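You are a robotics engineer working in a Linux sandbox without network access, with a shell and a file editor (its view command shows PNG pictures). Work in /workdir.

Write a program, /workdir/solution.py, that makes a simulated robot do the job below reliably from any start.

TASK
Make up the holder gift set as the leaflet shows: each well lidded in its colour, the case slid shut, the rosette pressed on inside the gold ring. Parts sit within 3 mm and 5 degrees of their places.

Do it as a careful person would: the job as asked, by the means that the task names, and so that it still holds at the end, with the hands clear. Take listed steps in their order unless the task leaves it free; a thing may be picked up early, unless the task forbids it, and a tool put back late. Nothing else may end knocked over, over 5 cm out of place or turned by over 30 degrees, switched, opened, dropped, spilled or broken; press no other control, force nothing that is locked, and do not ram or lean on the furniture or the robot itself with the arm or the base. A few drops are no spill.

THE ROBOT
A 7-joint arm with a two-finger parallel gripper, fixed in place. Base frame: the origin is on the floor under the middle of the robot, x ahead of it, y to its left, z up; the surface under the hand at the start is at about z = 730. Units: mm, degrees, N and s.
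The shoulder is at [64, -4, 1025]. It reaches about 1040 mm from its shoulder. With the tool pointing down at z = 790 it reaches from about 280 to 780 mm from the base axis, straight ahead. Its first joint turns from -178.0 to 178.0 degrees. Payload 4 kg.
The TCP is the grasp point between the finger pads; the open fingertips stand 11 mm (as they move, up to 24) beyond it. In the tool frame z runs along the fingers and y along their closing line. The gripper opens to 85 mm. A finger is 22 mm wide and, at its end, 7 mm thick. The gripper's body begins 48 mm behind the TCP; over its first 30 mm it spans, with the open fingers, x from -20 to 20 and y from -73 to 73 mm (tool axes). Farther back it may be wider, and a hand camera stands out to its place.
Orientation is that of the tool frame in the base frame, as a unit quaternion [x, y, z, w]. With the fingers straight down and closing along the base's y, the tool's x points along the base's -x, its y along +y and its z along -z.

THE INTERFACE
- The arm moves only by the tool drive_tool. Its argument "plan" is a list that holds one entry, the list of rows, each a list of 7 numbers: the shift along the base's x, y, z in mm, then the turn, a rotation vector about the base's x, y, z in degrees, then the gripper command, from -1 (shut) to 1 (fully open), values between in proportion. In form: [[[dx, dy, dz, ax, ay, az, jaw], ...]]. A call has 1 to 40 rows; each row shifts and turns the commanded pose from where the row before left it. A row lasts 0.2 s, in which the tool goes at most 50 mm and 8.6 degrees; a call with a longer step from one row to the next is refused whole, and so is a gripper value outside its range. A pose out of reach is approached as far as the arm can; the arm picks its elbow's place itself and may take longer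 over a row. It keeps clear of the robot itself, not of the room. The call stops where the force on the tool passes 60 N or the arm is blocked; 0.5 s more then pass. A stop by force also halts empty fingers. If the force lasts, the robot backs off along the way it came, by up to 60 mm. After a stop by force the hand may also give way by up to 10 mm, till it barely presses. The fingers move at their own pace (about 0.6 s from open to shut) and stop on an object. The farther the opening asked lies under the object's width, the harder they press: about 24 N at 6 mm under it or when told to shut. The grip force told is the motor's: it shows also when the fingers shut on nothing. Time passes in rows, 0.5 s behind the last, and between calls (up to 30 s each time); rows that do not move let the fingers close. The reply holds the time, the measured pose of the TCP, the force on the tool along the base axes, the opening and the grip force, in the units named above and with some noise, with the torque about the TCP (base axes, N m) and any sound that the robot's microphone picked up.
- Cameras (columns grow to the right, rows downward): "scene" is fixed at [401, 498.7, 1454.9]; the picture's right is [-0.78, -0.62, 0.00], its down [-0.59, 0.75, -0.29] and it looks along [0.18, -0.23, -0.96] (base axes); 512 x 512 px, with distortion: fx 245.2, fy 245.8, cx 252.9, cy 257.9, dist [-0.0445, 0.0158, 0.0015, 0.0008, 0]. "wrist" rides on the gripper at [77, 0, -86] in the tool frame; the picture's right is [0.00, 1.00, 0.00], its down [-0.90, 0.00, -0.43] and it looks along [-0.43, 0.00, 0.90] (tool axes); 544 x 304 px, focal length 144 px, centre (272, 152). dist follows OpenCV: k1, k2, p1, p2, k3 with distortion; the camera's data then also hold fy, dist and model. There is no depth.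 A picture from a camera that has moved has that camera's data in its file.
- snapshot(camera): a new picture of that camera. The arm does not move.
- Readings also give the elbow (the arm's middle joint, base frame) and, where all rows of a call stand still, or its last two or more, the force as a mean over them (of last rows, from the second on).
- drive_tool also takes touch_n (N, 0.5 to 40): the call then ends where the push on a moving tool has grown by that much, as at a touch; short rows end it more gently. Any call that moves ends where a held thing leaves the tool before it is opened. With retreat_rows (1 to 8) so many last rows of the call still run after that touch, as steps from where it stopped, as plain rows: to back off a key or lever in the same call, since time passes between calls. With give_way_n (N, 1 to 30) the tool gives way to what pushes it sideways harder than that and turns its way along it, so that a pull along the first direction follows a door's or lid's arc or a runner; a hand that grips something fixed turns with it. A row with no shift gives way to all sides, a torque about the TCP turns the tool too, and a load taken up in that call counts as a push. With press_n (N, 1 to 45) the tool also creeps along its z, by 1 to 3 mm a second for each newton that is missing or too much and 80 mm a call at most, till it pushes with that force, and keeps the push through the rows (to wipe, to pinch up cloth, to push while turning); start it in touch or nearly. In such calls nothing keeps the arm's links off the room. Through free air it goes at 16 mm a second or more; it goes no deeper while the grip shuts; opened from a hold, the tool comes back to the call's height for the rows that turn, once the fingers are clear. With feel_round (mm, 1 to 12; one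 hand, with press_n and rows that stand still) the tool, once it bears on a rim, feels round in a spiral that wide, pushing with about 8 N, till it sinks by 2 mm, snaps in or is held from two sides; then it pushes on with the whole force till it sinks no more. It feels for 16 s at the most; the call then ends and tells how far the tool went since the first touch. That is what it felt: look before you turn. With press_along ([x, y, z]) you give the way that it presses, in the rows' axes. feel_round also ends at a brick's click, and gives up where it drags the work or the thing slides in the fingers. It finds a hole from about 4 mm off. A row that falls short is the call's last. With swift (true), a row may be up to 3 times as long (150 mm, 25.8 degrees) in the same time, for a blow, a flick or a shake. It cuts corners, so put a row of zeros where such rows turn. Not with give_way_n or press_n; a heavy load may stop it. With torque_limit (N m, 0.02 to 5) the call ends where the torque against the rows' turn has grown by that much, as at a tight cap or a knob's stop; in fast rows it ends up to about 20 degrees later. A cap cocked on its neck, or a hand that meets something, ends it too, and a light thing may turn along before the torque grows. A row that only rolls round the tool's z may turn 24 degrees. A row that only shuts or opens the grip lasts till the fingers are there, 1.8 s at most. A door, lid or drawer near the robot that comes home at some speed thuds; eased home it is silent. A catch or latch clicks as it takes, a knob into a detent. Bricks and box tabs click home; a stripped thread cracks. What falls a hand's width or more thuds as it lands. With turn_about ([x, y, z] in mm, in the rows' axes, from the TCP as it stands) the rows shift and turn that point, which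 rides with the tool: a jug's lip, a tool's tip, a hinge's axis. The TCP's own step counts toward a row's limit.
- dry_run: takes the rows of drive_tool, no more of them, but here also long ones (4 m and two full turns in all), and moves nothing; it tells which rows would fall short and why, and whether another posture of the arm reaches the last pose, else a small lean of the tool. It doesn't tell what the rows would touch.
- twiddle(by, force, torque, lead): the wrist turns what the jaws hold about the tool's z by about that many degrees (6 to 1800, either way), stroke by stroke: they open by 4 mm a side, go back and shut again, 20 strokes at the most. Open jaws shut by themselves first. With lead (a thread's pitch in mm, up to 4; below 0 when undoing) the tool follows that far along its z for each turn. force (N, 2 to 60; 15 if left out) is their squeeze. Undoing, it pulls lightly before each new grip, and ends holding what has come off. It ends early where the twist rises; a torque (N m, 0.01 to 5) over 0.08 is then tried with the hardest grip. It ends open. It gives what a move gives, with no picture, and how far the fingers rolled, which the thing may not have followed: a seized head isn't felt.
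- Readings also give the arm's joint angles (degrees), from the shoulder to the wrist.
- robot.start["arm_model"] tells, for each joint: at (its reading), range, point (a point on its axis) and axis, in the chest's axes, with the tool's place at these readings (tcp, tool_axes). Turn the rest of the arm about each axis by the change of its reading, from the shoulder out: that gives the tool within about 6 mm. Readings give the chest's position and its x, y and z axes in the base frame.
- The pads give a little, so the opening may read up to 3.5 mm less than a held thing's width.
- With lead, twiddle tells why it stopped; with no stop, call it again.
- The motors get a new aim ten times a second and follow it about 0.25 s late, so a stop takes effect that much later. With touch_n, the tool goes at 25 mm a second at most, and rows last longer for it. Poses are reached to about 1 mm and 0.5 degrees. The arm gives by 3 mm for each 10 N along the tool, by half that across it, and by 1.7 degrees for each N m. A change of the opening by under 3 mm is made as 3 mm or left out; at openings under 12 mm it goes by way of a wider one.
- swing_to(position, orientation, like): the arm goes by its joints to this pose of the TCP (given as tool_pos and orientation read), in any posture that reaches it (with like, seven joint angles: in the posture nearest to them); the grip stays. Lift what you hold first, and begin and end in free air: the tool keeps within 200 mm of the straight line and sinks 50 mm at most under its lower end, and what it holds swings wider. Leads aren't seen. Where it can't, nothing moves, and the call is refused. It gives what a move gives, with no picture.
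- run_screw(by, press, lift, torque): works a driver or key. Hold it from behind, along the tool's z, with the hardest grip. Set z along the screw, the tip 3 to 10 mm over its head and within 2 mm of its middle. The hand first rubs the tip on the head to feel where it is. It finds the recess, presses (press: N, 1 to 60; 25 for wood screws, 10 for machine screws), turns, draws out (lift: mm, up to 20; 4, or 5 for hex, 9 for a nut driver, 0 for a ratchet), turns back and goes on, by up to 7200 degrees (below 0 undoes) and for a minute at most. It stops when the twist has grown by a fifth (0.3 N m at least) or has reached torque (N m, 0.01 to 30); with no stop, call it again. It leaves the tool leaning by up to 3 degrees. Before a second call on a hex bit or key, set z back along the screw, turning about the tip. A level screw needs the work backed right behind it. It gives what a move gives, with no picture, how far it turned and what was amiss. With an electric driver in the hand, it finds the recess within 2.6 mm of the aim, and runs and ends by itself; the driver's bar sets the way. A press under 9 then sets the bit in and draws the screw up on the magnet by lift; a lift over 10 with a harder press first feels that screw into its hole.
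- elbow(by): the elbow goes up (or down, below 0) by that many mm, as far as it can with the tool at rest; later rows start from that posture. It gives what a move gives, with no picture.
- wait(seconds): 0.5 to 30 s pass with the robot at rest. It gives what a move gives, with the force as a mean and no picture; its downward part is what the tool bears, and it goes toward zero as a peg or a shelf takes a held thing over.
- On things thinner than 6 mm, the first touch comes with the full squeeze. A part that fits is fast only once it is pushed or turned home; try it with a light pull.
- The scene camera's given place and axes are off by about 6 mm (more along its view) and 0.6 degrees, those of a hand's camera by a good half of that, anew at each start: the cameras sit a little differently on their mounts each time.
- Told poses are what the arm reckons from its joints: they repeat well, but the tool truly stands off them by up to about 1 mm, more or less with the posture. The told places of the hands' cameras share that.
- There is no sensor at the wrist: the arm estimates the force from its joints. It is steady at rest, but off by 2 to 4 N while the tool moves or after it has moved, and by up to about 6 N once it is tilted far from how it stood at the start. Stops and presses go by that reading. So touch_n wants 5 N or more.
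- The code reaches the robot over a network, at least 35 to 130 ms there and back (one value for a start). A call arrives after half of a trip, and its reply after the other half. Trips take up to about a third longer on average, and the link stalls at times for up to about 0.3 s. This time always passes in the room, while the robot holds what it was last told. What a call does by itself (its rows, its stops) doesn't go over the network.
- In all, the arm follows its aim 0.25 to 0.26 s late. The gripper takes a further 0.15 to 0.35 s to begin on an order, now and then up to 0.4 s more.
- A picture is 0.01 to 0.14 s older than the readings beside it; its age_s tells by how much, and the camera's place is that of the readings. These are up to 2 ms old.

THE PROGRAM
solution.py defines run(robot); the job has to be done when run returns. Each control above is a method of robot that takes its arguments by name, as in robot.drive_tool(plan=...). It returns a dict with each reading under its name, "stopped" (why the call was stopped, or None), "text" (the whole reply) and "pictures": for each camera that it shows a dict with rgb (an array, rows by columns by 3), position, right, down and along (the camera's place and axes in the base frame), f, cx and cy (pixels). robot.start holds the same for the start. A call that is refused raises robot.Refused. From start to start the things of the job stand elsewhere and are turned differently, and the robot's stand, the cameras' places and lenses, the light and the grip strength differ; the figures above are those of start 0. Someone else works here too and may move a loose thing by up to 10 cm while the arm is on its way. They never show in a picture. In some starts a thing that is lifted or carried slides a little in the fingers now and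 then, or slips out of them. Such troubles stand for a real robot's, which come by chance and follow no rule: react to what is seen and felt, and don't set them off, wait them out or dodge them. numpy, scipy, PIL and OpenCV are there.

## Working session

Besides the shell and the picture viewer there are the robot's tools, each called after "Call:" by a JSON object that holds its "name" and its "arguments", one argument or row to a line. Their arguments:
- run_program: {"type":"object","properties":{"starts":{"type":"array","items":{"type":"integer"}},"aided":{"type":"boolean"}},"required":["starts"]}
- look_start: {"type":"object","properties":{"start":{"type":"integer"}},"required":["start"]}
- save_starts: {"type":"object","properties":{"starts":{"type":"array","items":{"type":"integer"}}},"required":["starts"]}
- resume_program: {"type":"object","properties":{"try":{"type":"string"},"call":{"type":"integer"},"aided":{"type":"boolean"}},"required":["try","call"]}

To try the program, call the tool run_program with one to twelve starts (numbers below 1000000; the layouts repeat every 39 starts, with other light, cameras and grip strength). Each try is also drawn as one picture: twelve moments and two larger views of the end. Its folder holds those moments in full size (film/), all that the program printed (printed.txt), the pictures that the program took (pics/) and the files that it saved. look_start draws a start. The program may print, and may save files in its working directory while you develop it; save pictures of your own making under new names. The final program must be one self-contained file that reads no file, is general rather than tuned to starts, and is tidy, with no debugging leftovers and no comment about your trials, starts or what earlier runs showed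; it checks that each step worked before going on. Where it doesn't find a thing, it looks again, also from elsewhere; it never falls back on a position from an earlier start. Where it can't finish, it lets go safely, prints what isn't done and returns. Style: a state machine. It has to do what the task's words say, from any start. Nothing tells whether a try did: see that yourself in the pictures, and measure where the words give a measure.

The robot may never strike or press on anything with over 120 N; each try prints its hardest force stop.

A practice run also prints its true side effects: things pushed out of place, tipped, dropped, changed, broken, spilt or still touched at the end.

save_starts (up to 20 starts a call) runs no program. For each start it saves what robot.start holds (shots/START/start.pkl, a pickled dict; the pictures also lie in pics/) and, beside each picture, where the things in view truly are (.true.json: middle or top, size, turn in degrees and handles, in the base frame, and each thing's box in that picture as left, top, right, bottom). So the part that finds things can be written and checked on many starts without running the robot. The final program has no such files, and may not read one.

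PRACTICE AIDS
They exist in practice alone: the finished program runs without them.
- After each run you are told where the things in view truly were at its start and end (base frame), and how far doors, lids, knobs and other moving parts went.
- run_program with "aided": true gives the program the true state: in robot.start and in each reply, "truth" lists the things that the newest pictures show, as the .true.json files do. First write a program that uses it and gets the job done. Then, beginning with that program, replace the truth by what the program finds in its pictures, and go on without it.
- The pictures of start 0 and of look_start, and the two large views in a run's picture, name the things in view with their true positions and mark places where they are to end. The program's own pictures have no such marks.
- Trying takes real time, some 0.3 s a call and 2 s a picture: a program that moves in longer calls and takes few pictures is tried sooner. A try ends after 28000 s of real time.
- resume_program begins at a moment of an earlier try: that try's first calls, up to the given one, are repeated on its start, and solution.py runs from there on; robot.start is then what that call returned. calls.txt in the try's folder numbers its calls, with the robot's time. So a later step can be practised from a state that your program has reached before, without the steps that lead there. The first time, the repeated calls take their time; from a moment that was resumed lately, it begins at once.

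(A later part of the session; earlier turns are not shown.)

```bash
cd /workdir; cat src/f_find.py src/g_plan.py
```

```text
# ---------------------------------------------------------------- finding things

def fretwork(cell):
    """How the cover's plate looks from above, roughly."""
    xs, ys = (np.arange(-int(half / cell), int(half / cell) + 1) * cell for half in (102, 48))
    points = np.array([(x, y, 0) for y in ys for x in xs])
    holes = sum(np.exp(-(((petal.inverse()(points) - (6.5, 0, 0)) / (4.5, 2.6, 1)) ** 2).sum(1)) for petal in PETALS)
    return -holes.reshape(len(ys), len(xs)).astype(np.float32)


FRETWORK_CELL = 1.5
FRETWORK = fretwork(FRETWORK_CELL)


def match_fretwork(view, cover, slack):
    """The cover, slid in its own plane by up to `slack` to where the fretwork agrees best; scored by that."""
    image, clear, steps = view.plan(cover.pose, 102 + slack, FRETWORK_CELL)
    measure = image @ np.float32((0.8, 0.2, -0.7))
    margin = (len(steps) - len(FRETWORK)) // 2 - int(slack / FRETWORK_CELL)
    weight = clear.astype(np.float32)
    mean = cv2.GaussianBlur(measure * weight, (0, 0), 14) / (cv2.GaussianBlur(weight, (0, 0), 14) + 1e-3)
    scores = cv2.matchTemplate(((measure - mean) * weight)[margin:-margin], FRETWORK, cv2.TM_CCOEFF_NORMED)
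    _, score, _, where = cv2.minMaxLoc(scores)
    shift = (where - (np.array(scores.shape[::-1]) - 1) / 2) * FRETWORK_CELL
    return Thing(COVER, cover.pose.nudged([*shift, 0, 0, 0, 0]), score)


def settle_cover(cover, view, blockers):
    """Fit a roughly known cover: by its rim, then by its fretwork, which also scores it."""
    cover = refine(cover, [view], (15, 15, 6, 4, 4, 5), (7, 5, 4, 3), blockers, COVER.face)
    cover = match_fretwork(view, cover, 24)
    if cover.score > 0.12:
        cover = refine(cover, [view], (4, 4, 5, 3, 3, 2), (3, 2, 2, 1.5), blockers)
    return match_fretwork(view, cover, 0)


def lip_evidence(view, cover, blockers):
    """How well the rim, and the redder wood of the lip, agree with the cover lying this way round."""
    colours = view.colours(cover.pose([(LIP[0] + 5, y, LIP[2]) for y in range(-45, 46, 10)]), blockers)
    reddish = (colours[:, 1] < 0.72 * colours[:, 0]).sum() - 0.5 * len(colours)
    return reddish / 20 + refine(cover, [view], (0.1, 0, 0, 0, 0, 0), (2,), blockers, COVER.face).score


def find_covers(view, ground, radius, blockers):
    guesses = search(view, COVER, ground, radius, 4.0, 5, 0.4, blockers)
    guesses += [guess.turned(180) for guess in guesses]
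    best = max((settle_cover(guess, view, blockers) for guess in guesses), key=lambda cover: cover.score, default=None)
    if best is None or best.score < 0.5:
        return []
    local = ground.inverse() @ best.pose
    if local.tilt > 20 or abs(local.p[2] - COVER.rest) > 26:
        return []
    return [max((best, best.turned(180)), key=lambda cover: lip_evidence(view, cover, blockers))]


def rings(radii, z):
    return np.concatenate([Outline.ring((0, 0, z), radius, 1, BRIGHT, 20).point for radius in radii])


def shades(colours):
    """Hue (-180 to 180), saturation and value."""
    hsv = cv2.cvtColor(np.maximum(colours, 0).reshape(1, -1, 3), cv2.COLOR_RGB2HSV).reshape(colours.shape)
    return wrap(hsv[..., 0]), hsv[..., 1], hsv[..., 2]


def bare(colours):
    _, saturation, value = shades(colours)
    return (saturation < 0.15) & (value > 0.55) & (value < 1.2)


def stands_on_table(view, thing, radius, blockers):
    """Tells a thing from a printed picture of it."""
    colours = view.colours(thing.pose(rings((radius, radius + 6), 0)), blockers + thing.solids)
    return len(colours) >= 8 and bare(colours).mean() > 0.4


def round_kind(view, pose, blockers):
    """Which of the round things has the colours seen at this pose."""
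    points = pose(rings((10, 13, 16), DISC))
    colours = view.colours(points, blockers)
    if len(colours) < 20:
        return None
    hue, saturation, value = shades(colours)
    roughness = np.median(np.abs(np.diff(value)) / np.maximum(value[1:] + value[:-1], 0.01) * 2)
    hue, saturation, value = np.median([hue, saturation, value], axis=1)
    if -18 < hue < 12 and saturation > 0.4 and value > 0.6:
        return LIDS["red"]
    if 105 < hue < 165 and saturation > 0.24:
        return LIDS["green"]
    if 39 < hue < 62 and saturation > 0.5 and roughness < 0.075 and value > 0.8:
        return LIDS["yellow"]
    if 35.5 < hue < 50 and saturation > 0.45 and roughness > 0.085:
        return ROSETTE
    return None


def find_lids(view, ground, radius, blockers):
    lids = []
    for kind in LIDS.values():
        for guess in search(view, kind, ground, radius, 2.0, 12, 0.55, blockers):
            lid = refine(guess, [view], (5, 5, 0, 0, 0, 0), (3, 2, 2), blockers, kind.face)
            if lid.score > 0.55 and round_kind(view, lid.pose, blockers + lid.solids[:1]) is kind:
                lids.append(lid)
    return [lid for lid in lids if stands_on_table(view, lid, 32, blockers)]


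def off_colour(image, background):
    """How far the colour, whatever its brightness, is from that of the pixels marked as background."""
    tone = image / np.maximum(image.sum(2, keepdims=True), 0.05)
    return np.linalg.norm(tone - np.median(tone[background], axis=0), axis=2)


def centre_rosette(view, rosette):
    """Move the pose to the middle of the patch that differs in colour from the table."""
    pose = rosette.pose
    for _ in range(3):
        image, _, steps = view.plan(pose.shifted(Z * 7), 26, 0.5)
        x, y = np.meshgrid(steps, steps)
        distance = np.hypot(x, y)
        contrast = off_colour(image, (distance > 24) & (distance < 26))
        patch = (distance < 13) | (distance < 25.5) & (contrast > 0.5 * np.median(contrast[distance < 17]))
        pose = pose.nudged([x[patch].mean(), y[patch].mean(), 0, 0, 0, 0])
    return Thing(ROSETTE, pose, rosette.score)


def rosette_on_cover(view, cover):
    """The rosette's place in the cover's frame, or None: the middle of a patch that is yellower or brighter than the wood."""
    image, clear, steps = view.plan(cover.pose.shifted(Z * 7), 105, 0.5)
    x, y = np.meshgrid(steps, steps)
    radius = np.hypot(x, y)
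    around = (radius > 30) & (radius < 33)
    contrast, glare = off_colour(image, around), image[..., 1] / np.median(image[around][:, 1])
    wood = clear & (np.abs(y) < 52) & ((radius < 25) | (radius > 29.5))

    density = cv2.blur((wood & (contrast > 0.06) & (glare > 0.55)).astype(np.float32), (60, 60))
    _, most, _, spot = cv2.minMaxLoc(density)
    note("  density", most)  # DEV
    if most < 0.35:
        return None
    spot = steps[list(spot)]
    for _ in range(10):
        distance = np.hypot(x - spot[0], y - spot[1])
        gold = (contrast > 0.5 * np.median(contrast[distance < 17])) | (glare > 1.2)
        patch = (distance < 17) | (distance < 24) & gold & wood
        spot = np.array([x[patch].mean(), y[patch].mean()])
    return np.r_[spot, 0]


def find_rosettes(view, ground, radius, blockers):
    guesses = search(view, ROSETTE, ground, radius, 2.0, 12, 0.6, blockers)
    return [centre_rosette(view, guess) for guess in guesses
            if round_kind(view, guess.pose, blockers) is ROSETTE and stands_on_table(view, guess, 32, blockers)]


def find_blocks(view, ground, radius, blockers):
    blocks = [refine(guess, [view], (5, 5, 0, 0, 0, 5), (3, 2, 2), blockers)
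              for guess in search(view, BLOCK, ground, radius, 2.0, 6, 0.55, blockers)]
    return [block for block in blocks if block.score > 0.87 and stands_on_table(view, block, 58, blockers)]


def find_strays(views, kind, levels, blockers):
    """Blocks or lids that have come to lie somewhere in the case, perhaps atilt."""
    guesses = [guess for level in levels for guess in search(views[0], kind, level, CASE_SIZE[0], 2.0, 4, 0.35, blockers)]
    strays = [refine(guess, views, (5, 5, 6, 10, 10, 6 if kind.period else 0), (7, 5, 4, 3, 2, 2), blockers) for guess in guesses]
    return [stray for stray in strays if kind is BLOCK or round_kind(views[0], stray.pose, blockers + stray.solids[:1]) is kind]


def find_case(view):
    guesses = search(view, CASE, table_at(view.camera.p), 450, 3.5, 3, 0.4)
    cases = [refine(guess, [view], (15, 15, 8, 0, 0, 5), (5, 4, 3, 2, 2)) for guess in guesses]
    for case in sorted(cases, key=lambda case: -case.score):
        felt = view.colours(case.pose([(x, y, FELT) for x in (-35, 35) for y in range(-40, 41, 8)]), case.solids)
        if case.score > 0.45 and len(felt) >= 6 and np.mean(felt[:, 1] < 0.45 * felt[:, 0]) > 0.7:
            return Thing(CASE, case.pose.levelled(TABLE))
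    return None


def find_leaflets(view, bench, blockers):
    """Sheets that stand behind the case and face the robot."""
    leaflets = []
    for guess in search(view, LEAFLET, table_at(view.camera.p), 650, 6.0, 14, 0.6, blockers):
        local = bench.inverse() @ guess.pose
        paper = view.colours(guess.pose(SHEET([(x, 15, 0) for x in range(-200, 201, 10)])))
        table = view.colours(guess.pose([(x, -10, 0) for x in range(-200, 201, 10)]))
        if (abs(local.yaw) < 25 and CASE_SIZE[1] < local.p[1] < 350 and min(len(paper), len(table)) >= 10
                and bare(table).mean() > 0.5 and np.median(paper.min(1)) > 1.15 * np.median(table)):
            leaflets.append(refine(guess, [view], (40, 8, 0, 0, 0, 4), (8, 6, 4, 3, 2), blockers))
    return [leaflet for leaflet in leaflets if leaflet.score > 0.55]


def find_edge(view, bench):
    """The bench's frame, moved toward the robot as far as the clearest step from table to floor."""
    image, clear, steps = view.plan(bench, 450, 3.0)
    slope = np.gradient(cv2.GaussianBlur(image.mean(2), (0, 0), 1.0), axis=0)
    steepness = [np.median(row[seen]) if seen.sum() > 60 and y < -CASE_SIZE[1] - 30 else 0 for row, seen, y in zip(slope, clear, steps)]
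    return bench @ Pose(Y * steps[np.argmax(steepness)])


def distinct(things, apart):
    """Of things that lie closer than `apart`, only the best."""
    kept = []
    for thing in sorted(things, key=lambda thing: -thing.score):
        if all(gap(thing.pose.p, other.pose.p) > apart for other in kept):
            kept.append(thing)
    return kept


FINDERS = {BLOCK: find_blocks, COVER: find_covers, ROSETTE: find_rosettes, **dict.fromkeys(LIDS.values(), find_lids)}


# ---------------------------------------------------------------- grips

class Handle:
    """How a kind of thing is taken: the openings to use, and the hand's possible poses in the thing's frame."""

    def __init__(self, width, gape, release):
        self.width, self.gape, self.release = width, gape, release
        self.holds = []

    def add(self, spot, yaw, pitch, lean=0, cost=0.0):
        """The middle between the fingertips comes over `spot`, and their lowest corner to its height."""
        axes = hand_axes(yaw, pitch, lean)
        rise = 11 * abs(axes[2, 0]) + (self.width / 2 + 7.5) * abs(axes[2, 1])
        hold = Pose(np.add(spot, Z * rise) - axes[:, 2] * fingertip(self.width), axes)
        self.holds.append((cost + abs(pitch) + 4 * abs(lean), hold))


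def make_handles():
    block, lid, cover, rosette = Handle(45, 62, 52), Handle(14, 30, 24), Handle(11.6, 28, 24), Handle(37, 52, 48)
    for pitch in range(0, 41, 5):
        for yaw in range(0, 360, 15):
            lid.add(turn(Z * yaw)[:, 0] * pitch / 4.5 + Z * 12.5, yaw, pitch)
        for yaw in (0, 180):
            block.add(Z * (21 - pitch / 6), yaw, pitch)
            for lean in (-20, -10, 10, 20):
                block.add(Z * (16 - abs(lean) / 2), yaw, pitch, lean)
        for side, back, lean in itertools.product((-1, 1), (0, 15, 30), (-20, -10, 0, 10, 20)):
            cover.add(((LIP[0] + COVER_ENDS[1]) / 2, -side * back, 1.5), side * 90, pitch, lean, back / 2)

    # The rosette's flanks slope too much to be pinched.  So the hand leans, with one pad flat on a flank and
    # the other reaching down past the opposite rim, which has to overhang the table's edge.
    for yaw, side in ((0, 1), (180, -1)):
        axes = hand_axes(yaw, 0, side * 18)
        reach = (0, -side * rosette.width / 2, 4.5 - fingertip(rosette.width))
        rosette.holds.append((0.0, Pose(-Y * ROSETTE_SIZE[0] + axes @ reach, axes)))
    return {BLOCK: block, COVER: cover, ROSETTE: rosette, **dict.fromkeys(LIDS.values(), lid)}


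HANDLES = make_handles()
FORK, FORK_LEAD = 12.0, 30.0       # the opening with which the rosette is pushed, and how far ahead of the TCP it then lies
INSET = 12.0                       # of the rosette's middle from the table's edge, when it is taken


def leans(hold):
    """Whether the pads stand askew to the faces that they press."""
    return abs(hold.R[2, 1]) > 0.1


@functools.lru_cache(maxsize=None)
def hand_points(opening):
    return np.concatenate([link.lattice(14) for link in fingers(opening)] + [part.lattice(30) for part in HAND_BODY])


def strain(hand):
    """A cost for how awkward a pose is for the arm."""
    length, roll = stretch(hand), abs(roll_of(hand))
    if not FOLD < length < REACH or roll > MAX_ROLL:
        return np.inf
    return 0.08 * roll + 0.5 * max(length - (REACH - 20), 0) + max(FOLD + 30 - length, 0)


def crowding(hand, opening, solids):
    """A cost for how near the hand comes to the solids."""
    points = hand(hand_points(opening))
    gaps = np.array([solid.distance(points).min() for solid in solids
                     if solid.distance(hand.p[None])[0] < 200] + [np.inf])
    return np.inf if gaps.min() < 0 else 0.6 * (np.maximum(10 - gaps, 0) ** 2).sum()


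def cheapest(options, extra):
    """Of (cost, value) pairs, the one with the lowest cost + extra(value); extra is never negative."""
    best = (np.inf, None)
    for cost, value in sorted(options, key=lambda option: option[0]):
        if cost >= best[0]:
            break
        best = min(best, (cost + extra(value), value), key=lambda option: option[0])
    return best


def plan_put(kind, hold, goals, solids):
    """(cost, goal): the best of the goal poses for a thing that is held so."""
    return cheapest([(strain(goal @ hold) + strain(goal.shifted(Z * 25) @ hold), goal) for goal in goals],
                    lambda goal: crowding(goal @ hold, HANDLES[kind].release, solids))


def access(hand, kind, solids):
    """A cost for how narrow the last part of the way to a grip is."""
    return sum(crowding(hand @ Pose(Z * -back), HANDLES[kind].gape, solids) for back in (0, 20))


def plan_take(thing, solids, onward=lambda hold: 0.0):
    """(cost, hold): the best way to take the thing; onward(hold) is the cost of what is to follow."""
    def extra(hold):
        cost = access(thing.pose @ hold, thing.kind, solids)
        return cost + onward(hold) if cost < np.inf else cost

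    return cheapest([(cost + strain(thing.pose @ hold), hold) for cost, hold in HANDLES[thing.kind].holds], extra)


def plan_rest(part, hold, later_holds, bench, solids):
    """(cost, pose): where on the bare table to put a held part down, so that one of the later holds can take it."""
    kind = part.kind
    footprint = np.concatenate([solid.lattice(25) for solid in kind.solids])
    options = []
    for x, y, yaw in itertools.product(range(-350, 351, 50), range(-230, 101, 30), range(0, 360, 30)):
        pose = bench.frame @ flat(x, y, -footprint[:, 2].min(), yaw)
        room = bench.room(pose(footprint)).min()
        if room > 8:
            cost = strain(pose @ hold) + 0.03 * gap(pose.p, part.pose.p) + max(30 - room, 0)
            options += [(cost + more + strain(pose @ later), (pose, later)) for more, later in later_holds]
    cost, best = cheapest(options, lambda option: sum(access(option[0] @ grip, kind, solids) for grip in (hold, option[1])))
    return cost, best and best[0]


def plan_shove(start, end, solids, run_up=16):
    """(cost, (from, to)): hand poses with which the parted fingertips push the rosette from start to end."""
    way = (end - start) / gap(end, start)
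    options = []
    for back, pitch, lean in itertools.product((0, 180), range(-40, 41, 5), (-8, 0, 8)):
        axes = hand_axes(heading(way) + back, pitch, lean)
        rise = 2.5 + 11 * abs(axes[2, 0]) + (FORK / 2 + 7.5) * abs(axes[2, 1])
        hands = [Pose(spot - way * lead + Z * rise - axes[:, 2] * fingertip(FORK), axes)
                 for spot, lead in ((start, FORK_LEAD + run_up + abs(pitch) / 4), (end, FORK_LEAD))]
        options.append((abs(pitch) + 4 * abs(lean) + sum(map(strain, hands)), hands))
    return cheapest(options, lambda hands: sum(crowding(hands[0].shifted(share * (hands[1].p - hands[0].p)), FORK, solids)
                                               for share in np.linspace(0, 1, 5)))


def plan_herding(rosette, bench, solids):
    """Hand poses for the next push on the best way to a spot on the table's edge where the rosette can be taken."""
    def toll(a, b):
        points = np.linspace(a, b, 2 + int(gap(a, b) / 10))[1:]
        walls = np.min([solid.distance(points + Z * 6) for solid in solids], axis=0)
        room = np.where(np.linalg.norm(points - start, axis=1) < 50, walls, np.minimum(bench.room(points), walls))
        return 0.0 if gap(a, b) < 1 else 60 + gap(a, b) + 3 * np.maximum(45 - room, 0).sum() + 1000 * (walls < 22).sum()

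    start = rosette.pose.p
    x, y, _ = bench.edge.inverse()(start)
    bends = [start] + [start + turn(Z * angle) @ (X * length) for angle in range(0, 360, 30) for length in (70, 150)]
    bends = [(toll(start, bend), bend) for bend in bends if bend is start or bench.edge.inverse()(bend)[1] > 40]
    routes = []
    for along in x + np.arange(-360, 361, 40):
        spot = bench.edge @ flat(along, INSET, 0)
        grip = plan_take(Thing(ROSETTE, spot), solids)[0] + 20 * max(60 - bench.room(spot(Y * 20)), 0)
        if along == x and y > INSET:
            routes.append((grip + toll(start, spot.p), spot.p))
        gate = spot(Y * 45)
        if gap(gate, start) > 20:
            routes += [(grip + cost + toll(bend, gate) + toll(gate, spot.p), gate if bend is start else bend) for cost, bend in bends]

    for cost, end in sorted(routes, key=lambda route: route[0])[:60]:
        if gap(start, end) > 240:
            end = start + (end - start) * 180 / gap(start, end)
        hands = plan_shove(start, end, solids)[1]
        if cost < np.inf and hands:
            return hands
    return None


def camera_over(spot, yaw, pitch=0.0):
    """A hand pose that has the camera at the spot, tipped further if the arm is too short."""
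    while True:
        axes = hand_axes(yaw, pitch)
        hand = Pose(spot - axes @ CAMERA.p, axes)
        if stretch(hand) < REACH or pitch > 40:
            return within_reach(hand)
        pitch += 3


# ---------------------------------------------------------------- the table

class Bench:
    """What is known of the table.  Its frame lies under the case, with y away from the robot."""

    CELL, SPAN = 5.0, 600.0

    def __init__(self, case):
        self.case = case
        self.frame = case.pose if abs(wrap(case.pose.yaw + 90 - bearing(case.pose.p))) < 90 else case.turned(180).pose
        self.loose, self.leaflets = [], []
        self.edge = self.clearance = None

    @property
    def bulk(self):
        return [CASE_BULK.placed(self.case.pose)]

    @property
    def sill(self):
        """The outer edge of the case's open end, on which a fallen cover may lean."""
        return self.case.pose @ Pose((CASE_SIZE[0], 0, SILL))

    def solids(self, but=None):
        stops = Box.between((-CASE_SIZE[0] - 13, -CASE_SIZE[1] - 13, 0), (CASE_SIZE[0] + 13, CASE_SIZE[1] + 13, 12))
        things = [self.case, *self.leaflets, *self.loose]
        return [stops.placed(self.case.pose)] + [solid for thing in things if thing is not but for solid in thing.solids]

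    def chart(self, views):
        """Note the leaflets, the front edge and the bare table that the views show."""
        free = False
        for view in views:
            self.leaflets = distinct(self.leaflets + find_leaflets(view, self.frame, self.bulk), 300)
            image, clear, steps = view.plan(self.frame, self.SPAN, self.CELL, self.bulk)
            free = free | clear & bare(image)
        edge = np.median([self.frame.inverse()(find_edge(view, self.frame).p)[1] for view in views])
        self.edge = self.frame @ Pose(Y * edge)
        free = cv2.medianBlur(free.astype(np.uint8), 3)
        free[steps < edge + 10] = 1
        self.clearance = self.CELL * cv2.distanceTransform(free, cv2.DIST_L2, 3)

    def room(self, points):
        """How far it is from the points to anything that stands on the table; nothing for points off the table."""
        cells = ((self.frame.inverse()(points)[..., :2] + self.SPAN) / self.CELL).round().astype(int)
        columns, rows = np.clip(cells, 0, len(self.clearance) - 1).T
        return self.clearance[rows, columns] * (self.edge.inverse()(points)[..., 1] > 10)

    def update(self, view, centre, radius, kinds):
        """Replace what is remembered of these kinds around a spot by what the view shows."""
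        found = [thing for finder in dict.fromkeys(FINDERS[kind] for kind in kinds)
                 for thing in finder(view, table_at(centre), radius, self.bulk)]
        covers = [thing for thing in found if thing.kind is COVER]
        if COVER in kinds and gap(centre, self.sill.p) < radius + 120 and not (covers and covers[0].pose.tilt < 8):
            ramps = [self.sill @ Pose(R=turn(Y * slope)) @ Pose((90, 0, -6)) for slope in (0, 8, 16, 23)]
            covers += [cover for ramp in ramps for cover in find_covers(view, ramp, 70, self.bulk)]
            found = [thing for thing in found if thing.kind is not COVER] + distinct(covers, np.inf)
        found = distinct([thing for thing in found if abs(self.frame.inverse()(thing.pose.p)[0]) < self.SPAN - 40], 28)

        def outdated(old):
            if any(gap(old.pose.p, new.pose.p) < 28 or old.kind is new.kind is COVER for new in found):
                return True
            in_view = view.sees(old.pose(old.kind.face.point), self.bulk).mean() > 0.9
            return old.kind in kinds and gap(old.pose.p, centre) < radius - 10 and in_view

        self.loose = [thing for thing in self.loose if not outdated(thing)] + found
        return found

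    def forget(self, thing):
        self.loose = [other for other in self.loose if other is not thing]
```

```bash
cd /workdir; sed -n 1,350p src/h_job.py
```

```text
# ---------------------------------------------------------------- the job

FAR_ROW, NEAR_ROW = ("red", "yellow", "green"), ("yellow", "green", "red")     # from the closed end, as in the leaflet
TRAVEL = TABLE + 135.0
MAX_TRIES = 20                                # for one step
DETOUR = 400.0                                # the cost of putting a part down to take it anew
SLIPS = ((0, 0), (4, 0), (0, 9), (0, -9), (4, 9), (4, -9), (8, 0))       # how a part may sag and swing in the fingers
GOOD_HOLD = {BLOCK: 0.75, COVER: 0.62, **dict.fromkeys(LIDS.values(), 0.6)}
SHUT = flat(0, 0, SILL + 0.5 + PLATE)         # the cover, in the case's frame
MOUTH = SHUT @ Pose((243.0, 0.0, 2.4))        # the cover in front of the grooves, which flare there
FERRY = TABLE + 95.0                          # the height at which the cover is carried
PUSH_FORCE, PRESS_FORCE = 15.0, 18.0          # on the rosette
LOOKOUTS = ((280, -110), (0, -110), (-280, -110), (-220, 40), (0, 50), (220, 40), (-400, -60), (400, -60), (-150, -200), (120, -200))


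class Step:
    """One part that has to go to one place, which is given in the case's frame."""

    def __init__(self, name, kind, place, base=None):
        self.name, self.kind, self.place, self.base = name, kind, place, base
        self.result = None
        self.tries = 0

    def attempt(self):
        self.tries += 1
        if self.tries > MAX_TRIES:
            raise GiveUp(f"no success with: {self.name}")


def leaflet_steps():
    blocks = [Step(f"block in pocket {k + 1}", BLOCK, flat(x, 0, FLOOR, 90)) for k, x in enumerate(POCKETS)]
    lids = [Step(f"{colour} lid on the {row} well of block {k + 1}", LIDS[colour],
                 flat(POCKETS[k], y, FLOOR + BLOCK_SIZE[2] - PLUG), blocks[k])
            for row, y, colours in (("far", WELL, FAR_ROW), ("near", -WELL, NEAR_ROW)) for k, colour in enumerate(colours)]
    cover = Step("case slid shut", COVER, SHUT)
    return blocks + lids + [cover, Step("rosette pressed on", ROSETTE, SHUT, cover)]


class GiveUp(Exception):
    """The job can't be finished."""


class Lost(Exception):
    """The part has left the fingers."""


class Job:
    """The state machine.  Each state is a method that does its work and returns the next state."""

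    def __init__(self, robot):
        self.robot, self.arm, self.eye = robot, Arm(robot), Eye()
        self.steps = leaflet_steps()
        self.bench = self.step = self.target = self.goal = None
        self.hold = None              # the hand's pose in the frame of the part
        self.laden = self.mending = self.pressed = False
        self.sweeps = iter((0, -30, 30, -60, 60, -90, 90))
        self.nudges = []              # how far the rosette was from the ring's middle before each nudge

    def run(self):
        state = self.find_case
        while state:
            checkpoint(self, state)  # DEV
            try:
                state = state()
            except Lost:
                state = self.recover
            except (GiveUp, self.robot.Refused) as trouble:
                print("Stopped:", trouble)
                state = None if state == self.finish else self.finish
        for step in self.steps:
            if not step.result:
                print("Not done:", step.name)

    # ---- moving and looking

    def look(self, margin=4):
        picture = self.robot.snapshot(camera="wrist")["pictures"]["wrist"]
        return View(picture, self.eye, self.arm.opening, margin)

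    def check_grip(self):
        if self.laden and (self.arm.opening < HANDLES[self.step.kind].width - 5 or self.arm.squeeze < 1):
            self.laden = False
            raise Lost

    def go(self, *goals, **options):
        """A move through free air, which has to end at the last goal with the load still in the fingers."""
        for _ in range(3):
            arrived = self.arm.move(*goals, **options)
            self.check_grip()
            if arrived:
                return
            goals = goals[int(np.argmin([np.linalg.norm(goal.p - self.arm.pose.p) for goal in goals])):]
        raise GiveUp("the arm is blocked")

    def rise(self, height):
        self.go(within_reach(self.arm.aim.shifted(Z * height)), step=max(8.0, height / 5))

    def travel(self, goal, height=TRAVEL):
        """Up, across and down; from and to the back of the table by way of the case's line."""
        def lifted(pose):
            return within_reach(pose.shifted(Z * max(height - pose.p[2], 0)))

        def drawn_in(pose, limit):
            return pose.shifted(-frame.R[:, 1] * max(frame.inverse()(pose.p)[1] - limit, 0))

        frame, ends = self.bench.frame, [lifted(self.arm.aim), lifted(goal)]
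        between = [drawn_in(end, 20) for end in ends] if gap(ends[0].p, ends[1].p) > 80 else []
        way = [ends[0], *between, ends[1]]
        way = [pose for pose, last in zip(way, [self.arm.aim] + way) if np.abs(pose.p - last.p).max() > 2 or pose.yaw != last.yaw]
        self.go(*way, goal)

    def ferry(self, goal):
        """Carry the long cover to a pose; it turns about its middle, over the open table."""
        start = self.arm.aim @ self.hold.inverse()
        clearing = self.bench.case.pose(X * 270) - self.bench.frame.R[:, 1] * 150
        way = [flat(*spot[:2], FERRY, yaw) for spot, yaw in ((clearing, start.yaw), (clearing, goal.yaw), (goal.p, goal.yaw))]
        self.go(*(within_reach(pose @ self.hold) for pose in [*way, goal]), step=22, about=self.hold.inverse().p)

    def look_from(self, x, y, height, pitch=0.0):
        """A picture with the camera over a spot of the bench."""
        frame = self.bench.frame
        self.travel(camera_over(frame((x, y, height)), frame.yaw + 90, pitch))
        return self.look()

    def look_at(self, point, height):
        """A picture from as nearly above the point as the arm and the leaflets allow."""
        x, y, _ = self.bench.frame.inverse()(point)
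        for back in range(0, 200, 25):
            hand = camera_over(self.bench.frame((x, max(y, -170) - back, height)), self.bench.frame.yaw + 90)
            if crowding(hand, FULL_OPENING, self.solids()) == 0:
                break
        self.travel(hand, min(TRAVEL, hand.p[2]))
        return self.look()

    def ease(self, hand):
        self.go(hand, step=6, spin=2)

    def lower(self, depth, force=7):
        """Down until the hand or its load bears on something."""
        self.arm.shift(Z * -depth, 1.0, touch_n=force)

    def let_go(self):
        self.laden = False
        self.arm.grip(HANDLES[self.step.kind].release)
        self.rise(28)

    # ---- what is known

    def wanted(self):
        return {step.kind for step in self.steps if not step.result}

    def placed(self, but=None):
        return [solid for step in self.steps if step.result and step is not but for solid in step.result.solids]

    def solids(self, but=None):
        return self.bench.solids(but) + self.placed()

    def place_of(self, step):
        """Where the step's part belongs, given how the part below it has come to lie."""
        place = self.bench.case.pose @ step.place
        if step.base and step.base.result:
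            ideal, actual = self.bench.case.pose @ step.base.place, step.base.result.pose
            actual = flat(*actual.p[:2], ideal.p[2], ideal.yaw + wrap(actual.yaw - ideal.yaw, 180))
            place = actual @ ideal.inverse() @ place
        return place

    def goals(self):
        """The poses at which the carried part may arrive."""
        kind, place = self.step.kind, self.place_of(self.step)
        if kind is COVER:
            return [self.bench.case.pose @ MOUTH]
        if kind is ROSETTE:       # tipped about its middle, so that its far rim is as low as the lower fingertip
            return [place @ flat(0, 0, 0, yaw) @ Pose((0, -1.5, 3.9), turn(X * -8)) for yaw in (-157.5, -22.5, 22.5, 157.5)]
        if self.step is self.steps[0]:       # tipped, so that the fingers clear the end wall
            place = place @ Pose(Z * 1.6, turn(X * 4))
        return [place @ flat(0, 0, 0, yaw) for yaw in range(0, 360, kind.period or 15)]

    def plan(self, thing):
        solids, goals = self.solids(thing), self.goals()

        def onward(hold):
            return DETOUR if leans(hold) and thing.kind is not ROSETTE else min(plan_put(thing.kind, hold, goals, solids)[0], DETOUR)

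        return plan_take(thing, solids, onward)

    def case_shift(self, views, blockers):
        """How the case shows in these views, relative to where it is known to be."""
        known = self.bench.case
        seen = refine(known, views, (1.5, 1.5, 0.7, 0, 0, 0.4), (3, 2, 2), blockers)
        note("  case", seen.score, *describe(known.pose, known.pose, seen.pose))  # DEV
        return seen.pose @ known.pose.inverse() if seen.score > 0.3 else Pose()

    def held(self, view):
        """The part as it lies in the fingers, which may have squared it up or let it slide."""
        kind = self.step.kind
        pads = view.hand @ Pose(Z * (fingertip(HANDLES[kind].width) - 6))
        known = pads.inverse() @ view.hand @ self.hold.inverse()
        upright = known.R[:, 2]
        squared = np.cross(Y, upright) * np.degrees(np.arcsin(upright[1])) / np.hypot(upright[0], upright[2])
        changes = [Pose()] + [Pose(known.R[:, 2] * -sag, turn(Y * swing) @ turn(squared)) for sag, swing in SLIPS]
        best = Thing(kind, pads @ known, 0.0)
        for number, change in enumerate(changes):
            if number > 1 and (best.score > GOOD_HOLD[kind] or not kind.period):
                break
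            part = Thing(kind, pads @ change @ known)
            if kind is COVER:
                part = refine(part, [view], (2, 0.7, 2, 3, 3, 1.5), (7, 5, 4), outline=COVER.face, pivot=pads)
                part = refine(part, [view], (3, 0.7, 2, 1.5, 4, 1.5), (3, 2, 2, 1.5), pivot=pads)
            elif kind is BLOCK:
                part = refine(part, [view], (3, 0.7, 2, 1.5, 4, 1.5), (5, 4, 3, 2, 2), pivot=pads)
            else:
                part = refine(part, [view], (3, 0.5, 0, 0, 0, 0), (5, 4, 3, 2, 2), outline=kind.in_hand, pivot=pads)
            if part.score > max(best.score + 0.03, 0.6 * GOOD_HOLD[kind]):
                best = part
        note("  held", kind.name, best.score, number, *describe(pads, pads @ known, best.pose), self.arm.opening, *truth(best))  # DEV
        self.hold = best.pose.inverse() @ view.hand
        return best

    # ---- states: getting to know the table

    def find_case(self):
        arm = self.arm
        self.rise(max(0, 1040 - arm.pose.p[2]))
        middle = float(np.clip(bearing(np.array(self.robot.start["tool_pos"])), 25, 45))
        for sweep in self.sweeps:
            arm.unwind(Pose(SHOULDER + turn(Z * (middle + sweep)) @ (470, 0, 0), hand_axes(middle + sweep, 15)))
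            view = self.look()
            case = find_case(view)
            if case:
                self.eye.grey = view.grey
                self.bench = Bench(case)
                return self.calibrate
        raise GiveUp("the case is not to be seen")

    def calibrate(self):
        frame, views = self.bench.frame, []
        for spot, yaw, pitch in (((0, -70, 190), 90, 20), ((-40, -50, 140), 10, 0), ((50, -70, 150), 170, 0), ((0, -40, 125), 90, 12)):
            self.travel(within_reach(frame @ Pose(spot, hand_axes(yaw, pitch))), TABLE + 125)
            views.append(self.look())
        case, mount = max((calibrate(self.bench.case.turned(yaw), views) for yaw in (0, 180)), key=lambda fit: fit[0].score)
        note("case", case.pose.p.round(2).tolist(), case.pose.yaw, case.score, mount.round(3).tolist(), *truth(case))  # DEV
        if case.score < 0.45:
            return self.find_case
        self.eye.mount, self.bench = mount, Bench(case)
        return self.survey

    def survey(self):
        self.arm.set_jaws(FULL_OPENING)
        views = [self.look_from(x, y, 370, 15) for x, y in LOOKOUTS[:3]]
        self.bench.chart(views)
        for view in views:
            self.bench.update(view, view.camera.p, 330, self.wanted())
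        note("edge", self.bench.frame.inverse()(self.bench.edge.p)[1], [(t.kind.name, *self.bench.frame.inverse()(t.pose.p)[:2].round().tolist()) for t in self.bench.loose + self.bench.leaflets])  # DEV
        return self.choose

    def choose(self):
        step = next((step for step in self.steps if not step.result), None)
        if step is None:
            return self.finish
        fresh, self.step = step is not self.step, step
        if fresh and step.kind is COVER:
            return self.survey
        step.attempt()
        things = [thing for thing in self.bench.loose if thing.kind is step.kind]
        if not things:
            return self.hunt
        if step.kind is ROSETTE:
            self.target = max(things, key=lambda thing: thing.score)
            return self.herd
        self.target = min(things, key=lambda thing: self.plan(thing)[0])
        return self.approach

    def hunt(self):
        """Look for the missing part from one spot after another, the nearest first."""
        here = self.bench.frame.inverse()(self.arm.pose.p)
        self.arm.set_jaws(FULL_OPENING)
        for x, y in sorted(LOOKOUTS, key=lambda spot: gap(here[:2], np.array(spot))):
            view = self.look_from(x, y, 290)
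            if any(thing.kind is self.step.kind for thing in self.bench.update(view, view.camera.p, 280, [self.step.kind])):
                return self.choose
        raise GiveUp(f"no {self.step.kind.name} is to be seen")

    def recover(self):
        """The part has slipped out: see where it has come to lie."""
        lost = self.arm.pose @ self.hold.inverse()
        note("  LOST at", self.bench.frame.inverse()(lost.p))  # DEV
        self.arm.grip(HANDLES[self.step.kind].release)
        self.rise(28)
        self.arm.set_jaws(FULL_OPENING)
        view = self.look_at(lost.p, 260)
        note("  lies", *truth(Thing(self.step.kind, lost)))  # DEV
        self.bench.update(view, lost.p, 200, self.wanted())
        if self.bench.bulk[0].distance(table_at(lost.p).p[None])[0] > (130 if self.step.kind is COVER else 50):
            return self.choose
        return self.check_top if self.step.kind in (COVER, ROSETTE) else self.inspect

    # ---- states: taking a part

    def sight_target(self, view):
        """Find the target and its neighbours again.  Gives how far the target has moved."""
        kind, old = self.step.kind, self.target
        found = [thing for thing in self.bench.update(view, old.pose.p, 130, self.wanted() - {COVER} | {kind}) if thing.kind is kind]
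        if not found:
            self.bench.forget(old)
            return np.inf
        seen = self.target = min(found, key=lambda thing: gap(thing.pose.p, old.pose.p))
        if kind is BLOCK and abs(wrap(seen.pose.yaw - old.pose.yaw)) > 90:
            seen.pose = seen.turned(180).pose
        note("  seen", kind.name, seen.score, self.bench.frame.inverse()(seen.pose.p), *truth(seen))  # DEV
        turned = 0 if kind is ROSETTE else abs(wrap(seen.pose.yaw - old.pose.yaw))
        return max(gap(seen.pose.p, old.pose.p), 1.5 * turned)

    def approach(self):
        kind = self.step.kind
        cost, self.hold = self.plan(self.target)
        if self.hold is None:
            raise GiveUp(f"the {kind.name} lies where the fingers can't get at it")
        self.arm.set_jaws(HANDLES[kind].gape)
        self.travel(within_reach(self.target.pose @ self.hold @ Pose(Z * -70)))
        note(self.step.name, "cost", cost, "tip", 180 - self.hold.tilt, "lean", float(np.degrees(np.arcsin(self.hold.R[2, 1]))), "roll", roll_of(self.arm.pose))  # DEV
        if self.sight_target(self.look()) > 10 or access(self.target.pose @ self.hold, kind, self.solids(self.target)) == np.inf:
            return self.choose
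        return self.grasp

    def grasp(self):
        arm, handle = self.arm, HANDLES[self.step.kind]
        hand = self.target.pose @ self.hold
        self.go(hand @ Pose(Z * -32), step=20)
        arm.move(hand, step=5, touch_n=9)
        miss = np.linalg.norm(arm.pose.p - hand.p)
        note("  down", arm.pose.p - hand.p, arm.force)  # DEV
        if miss < 5:
            self.hold = self.target.pose.inverse() @ arm.pose
            arm.grip(0)
            note("  grip", arm.opening, arm.squeeze, arm.force)  # DEV
            if -3.5 < arm.opening - handle.width < 7:
                self.bench.forget(self.target)
                self.laden = True
                return self.carry
            arm.grip(handle.gape)
        self.go(within_reach(hand @ Pose(Z * -70)), step=15)
        self.sight_target(self.look())
        return self.choose

    def carry(self):
        kind = self.step.kind
        if kind is COVER:
            self.draw_cover()
```

```bash
cd /workdir; sed -n 351,700p src/h_job.py
```

```text
        else:
            self.rise(25)
        part = self.held(self.look(1))
        _, self.goal = plan_put(kind, self.hold, self.goals(), self.solids())
        if self.goal is None or leans(self.hold) or self.mending:
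            self.target = part
            return self.rest
        if kind is COVER:
            self.ferry(self.goal @ Pose(X * 25))
            return self.insert
        self.travel(within_reach(self.goal.shifted(Z * 20) @ self.hold))
        return self.seat

    def rest(self):
        """Put the part down on the table, to take it again in a way that suits its place."""
        kind, solids, goals = self.step.kind, self.solids(), self.goals()
        later = sorted(((cost + plan_put(kind, hold, goals, solids)[0], hold) for cost, hold in HANDLES[kind].holds
                        if not leans(hold)), key=lambda option: option[0])[:4]
        _, pose = plan_rest(self.target, self.hold, later, self.bench, solids)
        if pose is None:
            raise GiveUp(f"there is no room to take the {kind.name} anew")
        note("  rest at", self.bench.frame.inverse()(pose.p), pose.yaw - self.bench.frame.yaw)  # DEV
        if kind is COVER:
            self.ferry(pose.shifted(Z * 20))
        else:
            self.travel(within_reach(pose.shifted(Z * 20) @ self.hold))
        self.held(self.look(1))
        self.go(pose.shifted(Z * 10) @ self.hold, step=8, spin=3)
        self.lower(16)
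        self.let_go()
        self.mending = False
        self.bench.loose.append(Thing(kind, pose))
        return self.choose

    # ---- states: blocks and lids

    def seat(self):
        arm = self.arm
        view = self.look(1)
        part = self.held(view)
        for solid in part.solids:
            view.block_out(solid, 3)
        hand = self.case_shift([view], self.placed()) @ self.goal @ self.hold
        self.ease(hand.shifted(Z * 10))
        self.lower(14, 6)
        note("  touch", arm.pose.p - hand.p, arm.force)  # DEV
        if arm.pose.p[2] - hand.p[2] > 3:
            arm.press(9, 3, feel_round=4)
            note("  FELT", arm.pose.p - hand.p, arm.force)  # DEV
        elif self.step.base:
            arm.stir(1.8, 5)
            note("  stirred", arm.pose.p - hand.p, arm.force)  # DEV
        self.let_go()
        return self.inspect

    def inspect(self):
        """Check from two sides that the part sits in its place."""
        step, place = self.step, self.place_of(self.step)
        x = self.bench.frame.inverse()(place.p)[0]
        self.arm.set_jaws(60)
        views = [self.look_from(x + side, 20, 215) for side in (-40, 40)]
        shift = self.case_shift(views, self.placed())
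        blockers = self.bench.case.solids + self.placed()
        part = refine(Thing(step.kind, shift @ place), views, (3, 3, 3, 4, 4, 3 if step.kind.period else 0), (5, 4, 3, 2, 2), blockers)
        if part.score < 0.55:
            levels = [self.bench.case.pose @ Pose(Z * z) for z in (FELT, FLOOR + BLOCK_SIZE[2])]
            strays = [stray for stray in find_strays(views, step.kind, levels, blockers)
                      if all(gap(stray.pose.p, other.result.pose.p) > 12 for other in self.steps if other.result and other.kind is step.kind)]
            part = max([part, *strays], key=lambda thing: thing.score)
        part.pose = shift.inverse() @ part.pose
        off = place.inverse() @ part.pose
        note("  result", part.score, off.p, turn_of(off.R), *truth(part))  # DEV
        if part.score < 0.55:
            return self.survey
        if np.abs(off.p).max() > 3 or np.abs(turn_of(off.R)).max() > 4.5:
            self.target = part
            return self.mend
        step.result = part
        return self.choose

    def mend(self):
        """Take a part that sits awry out again."""
        self.step.attempt()
        _, self.hold = plan_take(self.target, self.solids())
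        if self.hold is None:
            raise GiveUp(f"the {self.step.kind.name} sits awry, and can't be taken out")
        self.mending = True
        self.arm.set_jaws(HANDLES[self.step.kind].release)
        self.travel(within_reach(self.target.pose @ self.hold @ Pose(Z * -70)))
        return self.grasp

    # ---- states: the cover

    def draw_cover(self):
        """Lift the cover; if it leans on the case, draw it away first."""
        arm, case = self.arm, self.bench.case.pose
        front = self.target.pose([(COVER_ENDS[0], y, 0) for y in (-60, 0, 60)])
        if self.bench.bulk[0].distance(front).min() < 3:
            arm.shift(Z * 4)
            arm.shift(case.R[:, 0] * (CASE_SIZE[0] + 15 - case.inverse()(front)[:, 0].min()), 4, touch_n=15)
        self.rise(120 if leans(self.hold) else max(FERRY - self.target.pose.p[2], 25))

    def insert(self):
        """Feed the cover's front edge into the grooves; if it meets wood, try again a little to the side."""
        arm, case = self.arm, self.bench.case.pose
        front = np.array([COVER_ENDS[0], 0, 0])
        self.held(self.look(1))
        for side, up in ((0, 0), (0, 1.8), (0, -1.8), (2, 0), (-2, 0), (2, 1.8), (-2, 1.8), (2, -1.8), (-2, -1.8), (0, 3.6), (0, -3.6)):
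            goal = case @ Pose((0, side, up)) @ MOUTH
            self.go(goal @ self.hold, step=8, spin=2)
            for _ in range(3):
                miss = goal(front) - self.held(self.look(1)).pose(front)
                note("  front", case.R.T @ miss)  # DEV
                if np.abs((case.R.T @ miss)[1:]).max() < 0.7:
                    break
                arm.shift(miss)
            entered = arm.shift(case.R @ (X * -24), 1.5, touch_n=6)
            note("  entered", entered, arm.force)  # DEV
            self.check_grip()
            if entered:
                return self.slide
            arm.shift(case.R @ (X * 10), 4)
        raise GiveUp("the cover doesn't go into its grooves")

    def slide(self):
        """Run the cover in until the grooves carry it."""
        arm, case = self.arm, self.bench.case.pose
        lip = np.array([LIP[0], 0, 0])
        for _ in range(4):
            at = case.inverse()(self.held(self.look(1)).pose(lip))
            note("  lip", at, arm.force)  # DEV
            arm.shift(case.R @ (0, np.clip(-at[1], -2, 2), np.clip(SHUT.p[2] + 0.5 - at[2], -3, 3)), 1)
            through = arm.shift(case.R @ (X * (LIP[0] + 100 - at[0])), 4, touch_n=10)
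            self.check_grip()
            if through:
                break
        self.laden = False
        arm.grip(HANDLES[COVER].release)
        arm.shift(Z * 2)
        return self.shut

    def shut(self):
        """With the jaws open around the lip, push the cover home."""
        arm, case = self.arm, self.bench.case.pose
        way = case.inverse()((arm.pose @ self.hold.inverse()).p)[0]
        if arm.shift(case.R @ (X * -way), 5, touch_n=10):
            arm.shift(case.R @ (X * -14), 1.5, touch_n=10)
        note("  home", case.inverse()((arm.pose @ self.hold.inverse()).p), arm.force)  # DEV
        arm.shift(case.R @ (X * 5))
        self.rise(30)
        return self.check_top

    def reach_lip(self):
        """Bring the open jaws down around the lip of a cover that isn't quite home."""
        self.step.attempt()
        home = self.bench.case.pose @ SHUT
        _, self.hold = plan_take(self.target, self.bench.solids(self.target), lambda hold: np.inf if leans(hold) else strain(home @ hold))
        if self.hold is None:
            raise GiveUp("the cover's lip is out of reach")
        hand = self.target.pose.shifted(Z * 2) @ self.hold
        self.arm.set_jaws(HANDLES[COVER].release)
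        self.travel(within_reach(hand @ Pose(Z * -36)))
        return self.shut if self.arm.move(hand, step=6, touch_n=7) else self.check_top

    def check_top(self):
        """Look from above whether the cover is home and, at the last step, whether the rosette is in the ring."""
        case, sliding = self.bench.case, self.steps[-2]
        self.arm.set_jaws(60)
        view = self.look_from(0, 0, 210)
        home = self.case_shift([view], Thing(COVER, case.pose @ SHUT).solids) @ case.pose @ SHUT
        cover = match_fretwork(view, Thing(COVER, home @ Pose(X * 60)), 70)
        cover = match_fretwork(view, refine(cover, [view], (4, 1, 1, 0.3, 0.3, 0.5), (4, 3, 2, 2), case.solids), 0)
        off = home.inverse() @ cover.pose
        note("  result", cover.score, off.p, turn_of(off.R), *truth(cover))  # DEV
        sliding.result = None
        if cover.score < 0.4 or np.abs(off.p[1:]).max() > 3:
            return self.choose
        self.bench.loose = [thing for thing in self.bench.loose if thing.kind is not COVER]
        if off.p[0] > 1:
            self.target = cover
            return self.reach_lip
        sliding.result = cover
        return self.choose if self.step is sliding else self.judge_rosette(view)

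    # ---- states: the rosette

    def herd(self):
        """Push the rosette one stretch nearer to the table's edge, or go on to take it there."""
        arm, bench = self.arm, self.bench
        arm.set_jaws(60)
        view = self.look_at(self.target.pose.p, 190)
        if self.sight_target(view) > 30:
            return self.choose
        along, inset, _ = bench.edge.inverse()(self.target.pose.p)
        if inset < 130:
            edge = refine(Thing(EDGE, bench.edge @ Pose(X * along)), [view], (0, 5, 0, 0, 0, 1), (5, 4, 3, 2), self.target.solids)
            note("  edge", edge.score, *describe(bench.edge @ Pose(X * along), bench.edge @ Pose(X * along), edge.pose))  # DEV
            bench.edge = edge.pose if edge.score > 0.5 else bench.edge
            along, inset, _ = bench.edge.inverse()(self.target.pose.p)
        note("  inset", inset)  # DEV
        if inset < INSET + 3.5:
            self.target.pose = bench.edge @ flat(along, inset, 0)
            self.hold = self.plan(self.target)[1]
            if self.hold:
                return self.pinch
        hands = plan_herding(self.target, bench, bench.solids(self.target))
        if hands is None:
            raise GiveUp("the rosette can't be brought to the table's edge")
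        self.shove(*hands)
        return self.choose

    def shove(self, start, end):
        """Push the rosette along with the parted fingertips."""
        arm = self.arm
        way = (end.p - start.p) / gap(end.p, start.p)
        note("  push", self.bench.frame.R.T @ (end.p - start.p), "tip", 180 - start.tilt)  # DEV
        arm.set_jaws(FORK)
        self.travel(within_reach(start.shifted(Z * 32)), start.p[2] + 75)
        if arm.move(start, step=5, touch_n=5):
            arm.shift(end.p - arm.aim.p, min(6, gap(end.p, start.p) / 6), touch_n=PUSH_FORCE)
            note("  pushed", self.bench.frame.R.T @ (arm.pose.p - end.p), self.bench.frame.R.T @ arm.force)  # DEV
            self.target.pose = flat(*(arm.pose(Z * fingertip(FORK)) + way * FORK_LEAD)[:2], self.target.pose.p[2])
            arm.shift(way * -5)
        self.rise(30)

    def pinch(self):
        """Take the overhanging rosette, closing by steps until the squeeze is just enough."""
        arm, handle = self.arm, HANDLES[ROSETTE]
        hand = self.target.pose @ self.hold
        arm.set_jaws(handle.gape)
        self.travel(hand @ Pose(Z * -36), TABLE + 90)
        self.ease(hand @ Pose(Z * -30))
        if arm.move(hand, step=4, touch_n=5):
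            asked = 44.5
            while asked > handle.width - 5:
                arm.grip(asked)
                note("  squeeze", asked, arm.opening, arm.squeeze)  # DEV
                if arm.squeeze > 2.6:
                    self.hold = self.target.pose.inverse() @ arm.pose
                    self.bench.forget(self.target)
                    self.laden = True
                    return self.stick
                if arm.squeeze > 1:
                    more = (3.6 - arm.squeeze) / 1.2
                    arm.grip(asked + 3.2)
                    asked -= more
                else:
                    asked -= 3.2
        arm.grip(handle.gape)
        self.go(hand @ Pose(Z * -40), step=8)
        return self.choose

    def stick(self):
        """Bring the rosette over the ring, and let it go just clear of the cover."""
        arm, cover = self.arm, self.step.base.result
        self.rise(14)
        self.go(arm.aim.shifted(self.bench.frame.R[:, 1] * 50), step=15)
        _, goal = plan_put(ROSETTE, self.hold, self.goals(), self.bench.solids())
        self.travel(goal.shifted(Z * 20) @ self.hold, TABLE + 115)
        view = self.look(1)
        blockers = self.bench.case.solids + Thing(ROSETTE, view.hand @ self.hold.inverse()).solids
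        seen = refine(cover, [view], (2, 2, 0.7, 0.3, 0.3, 0.4), (3, 2, 2), blockers)
        note("  over", seen.score, *describe(cover.pose, cover.pose, seen.pose), *truth(Thing(ROSETTE, view.hand @ self.hold.inverse())))  # DEV
        hand = (goal @ self.hold).shifted((seen.pose.p - cover.pose.p) * (1, 1, 0) * (seen.score > 0.4))
        self.ease(hand.shifted(Z * 4))
        arm.move(hand, step=1.5, touch_n=5)
        note("  touch", arm.pose.p - hand.p, arm.force)  # DEV
        self.let_go()
        self.pressed = False
        return self.check_top

    def judge_rosette(self, view):
        """The state that the rosette's place on the cover calls for."""
        cover = self.step.base.result
        spot = rosette_on_cover(view, cover)
        if spot is None:
            return self.choose
        self.target = Thing(ROSETTE, cover.pose @ Pose(spot))
        miss = np.linalg.norm(spot)
        note("  ring", spot, self.pressed, *truth(self.target), *ring_truth())  # DEV
        if miss > (2.6 if self.pressed or len(self.nudges) > 1 else 1.9) and len(self.nudges) < 8:
            return self.nudge
        if not self.pressed:
            return self.press
        if miss > 3:
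            raise GiveUp("the rosette is off the ring's middle")
        self.step.result = self.target
        return self.choose

    def nudge(self):
        """Push the rosette to the ring's middle; if it didn't follow the last time, a little further, to get it loose."""
        ring, at = self.step.base.result.pose.p, self.target.pose.p
        miss = gap(ring, at)
        stuck = bool(self.nudges) and abs(self.nudges[-1] - miss) < 0.8
        self.nudges.append(miss)
        hands = plan_shove(at, ring + (ring - at) / miss * 2.5 * stuck, self.bench.solids(), 5)[1]
        if hands is None:
            raise GiveUp("the rosette lies where it can't be pushed into the ring")
        self.shove(*hands)
        self.pressed = False
        return self.check_top

    def press(self):
        arm = self.arm
        axes = arm.pose.R
        top = Pose(self.target.pose(Z * ROSETTE_SIZE[1]) + Z * 11 * abs(axes[2, 0]) - axes[:, 2] * fingertip(0), axes)
        self.step.attempt()
        arm.set_jaws(0)
        self.travel(top.shifted(Z * 15), TABLE + 125)
        self.ease(top.shifted(Z * 3))
        arm.press(PRESS_FORCE, 20)
        note("  pressed", arm.pose.p - top.p, arm.force)  # DEV
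        self.pressed = arm.force[2] > 0.6 * PRESS_FORCE
        self.rise(25)
        return self.check_top

    def finish(self):
        """Leave nothing in the fingers, and the hand well above the table."""
        if self.laden:
            self.arm.shift(Z * (TABLE - self.arm.pose.p[2]), 5, touch_n=6)
            self.let_go()
        self.rise(max(0, TABLE + 220 - self.arm.pose.p[2]))


def run(robot):
    Job(robot).run()
```

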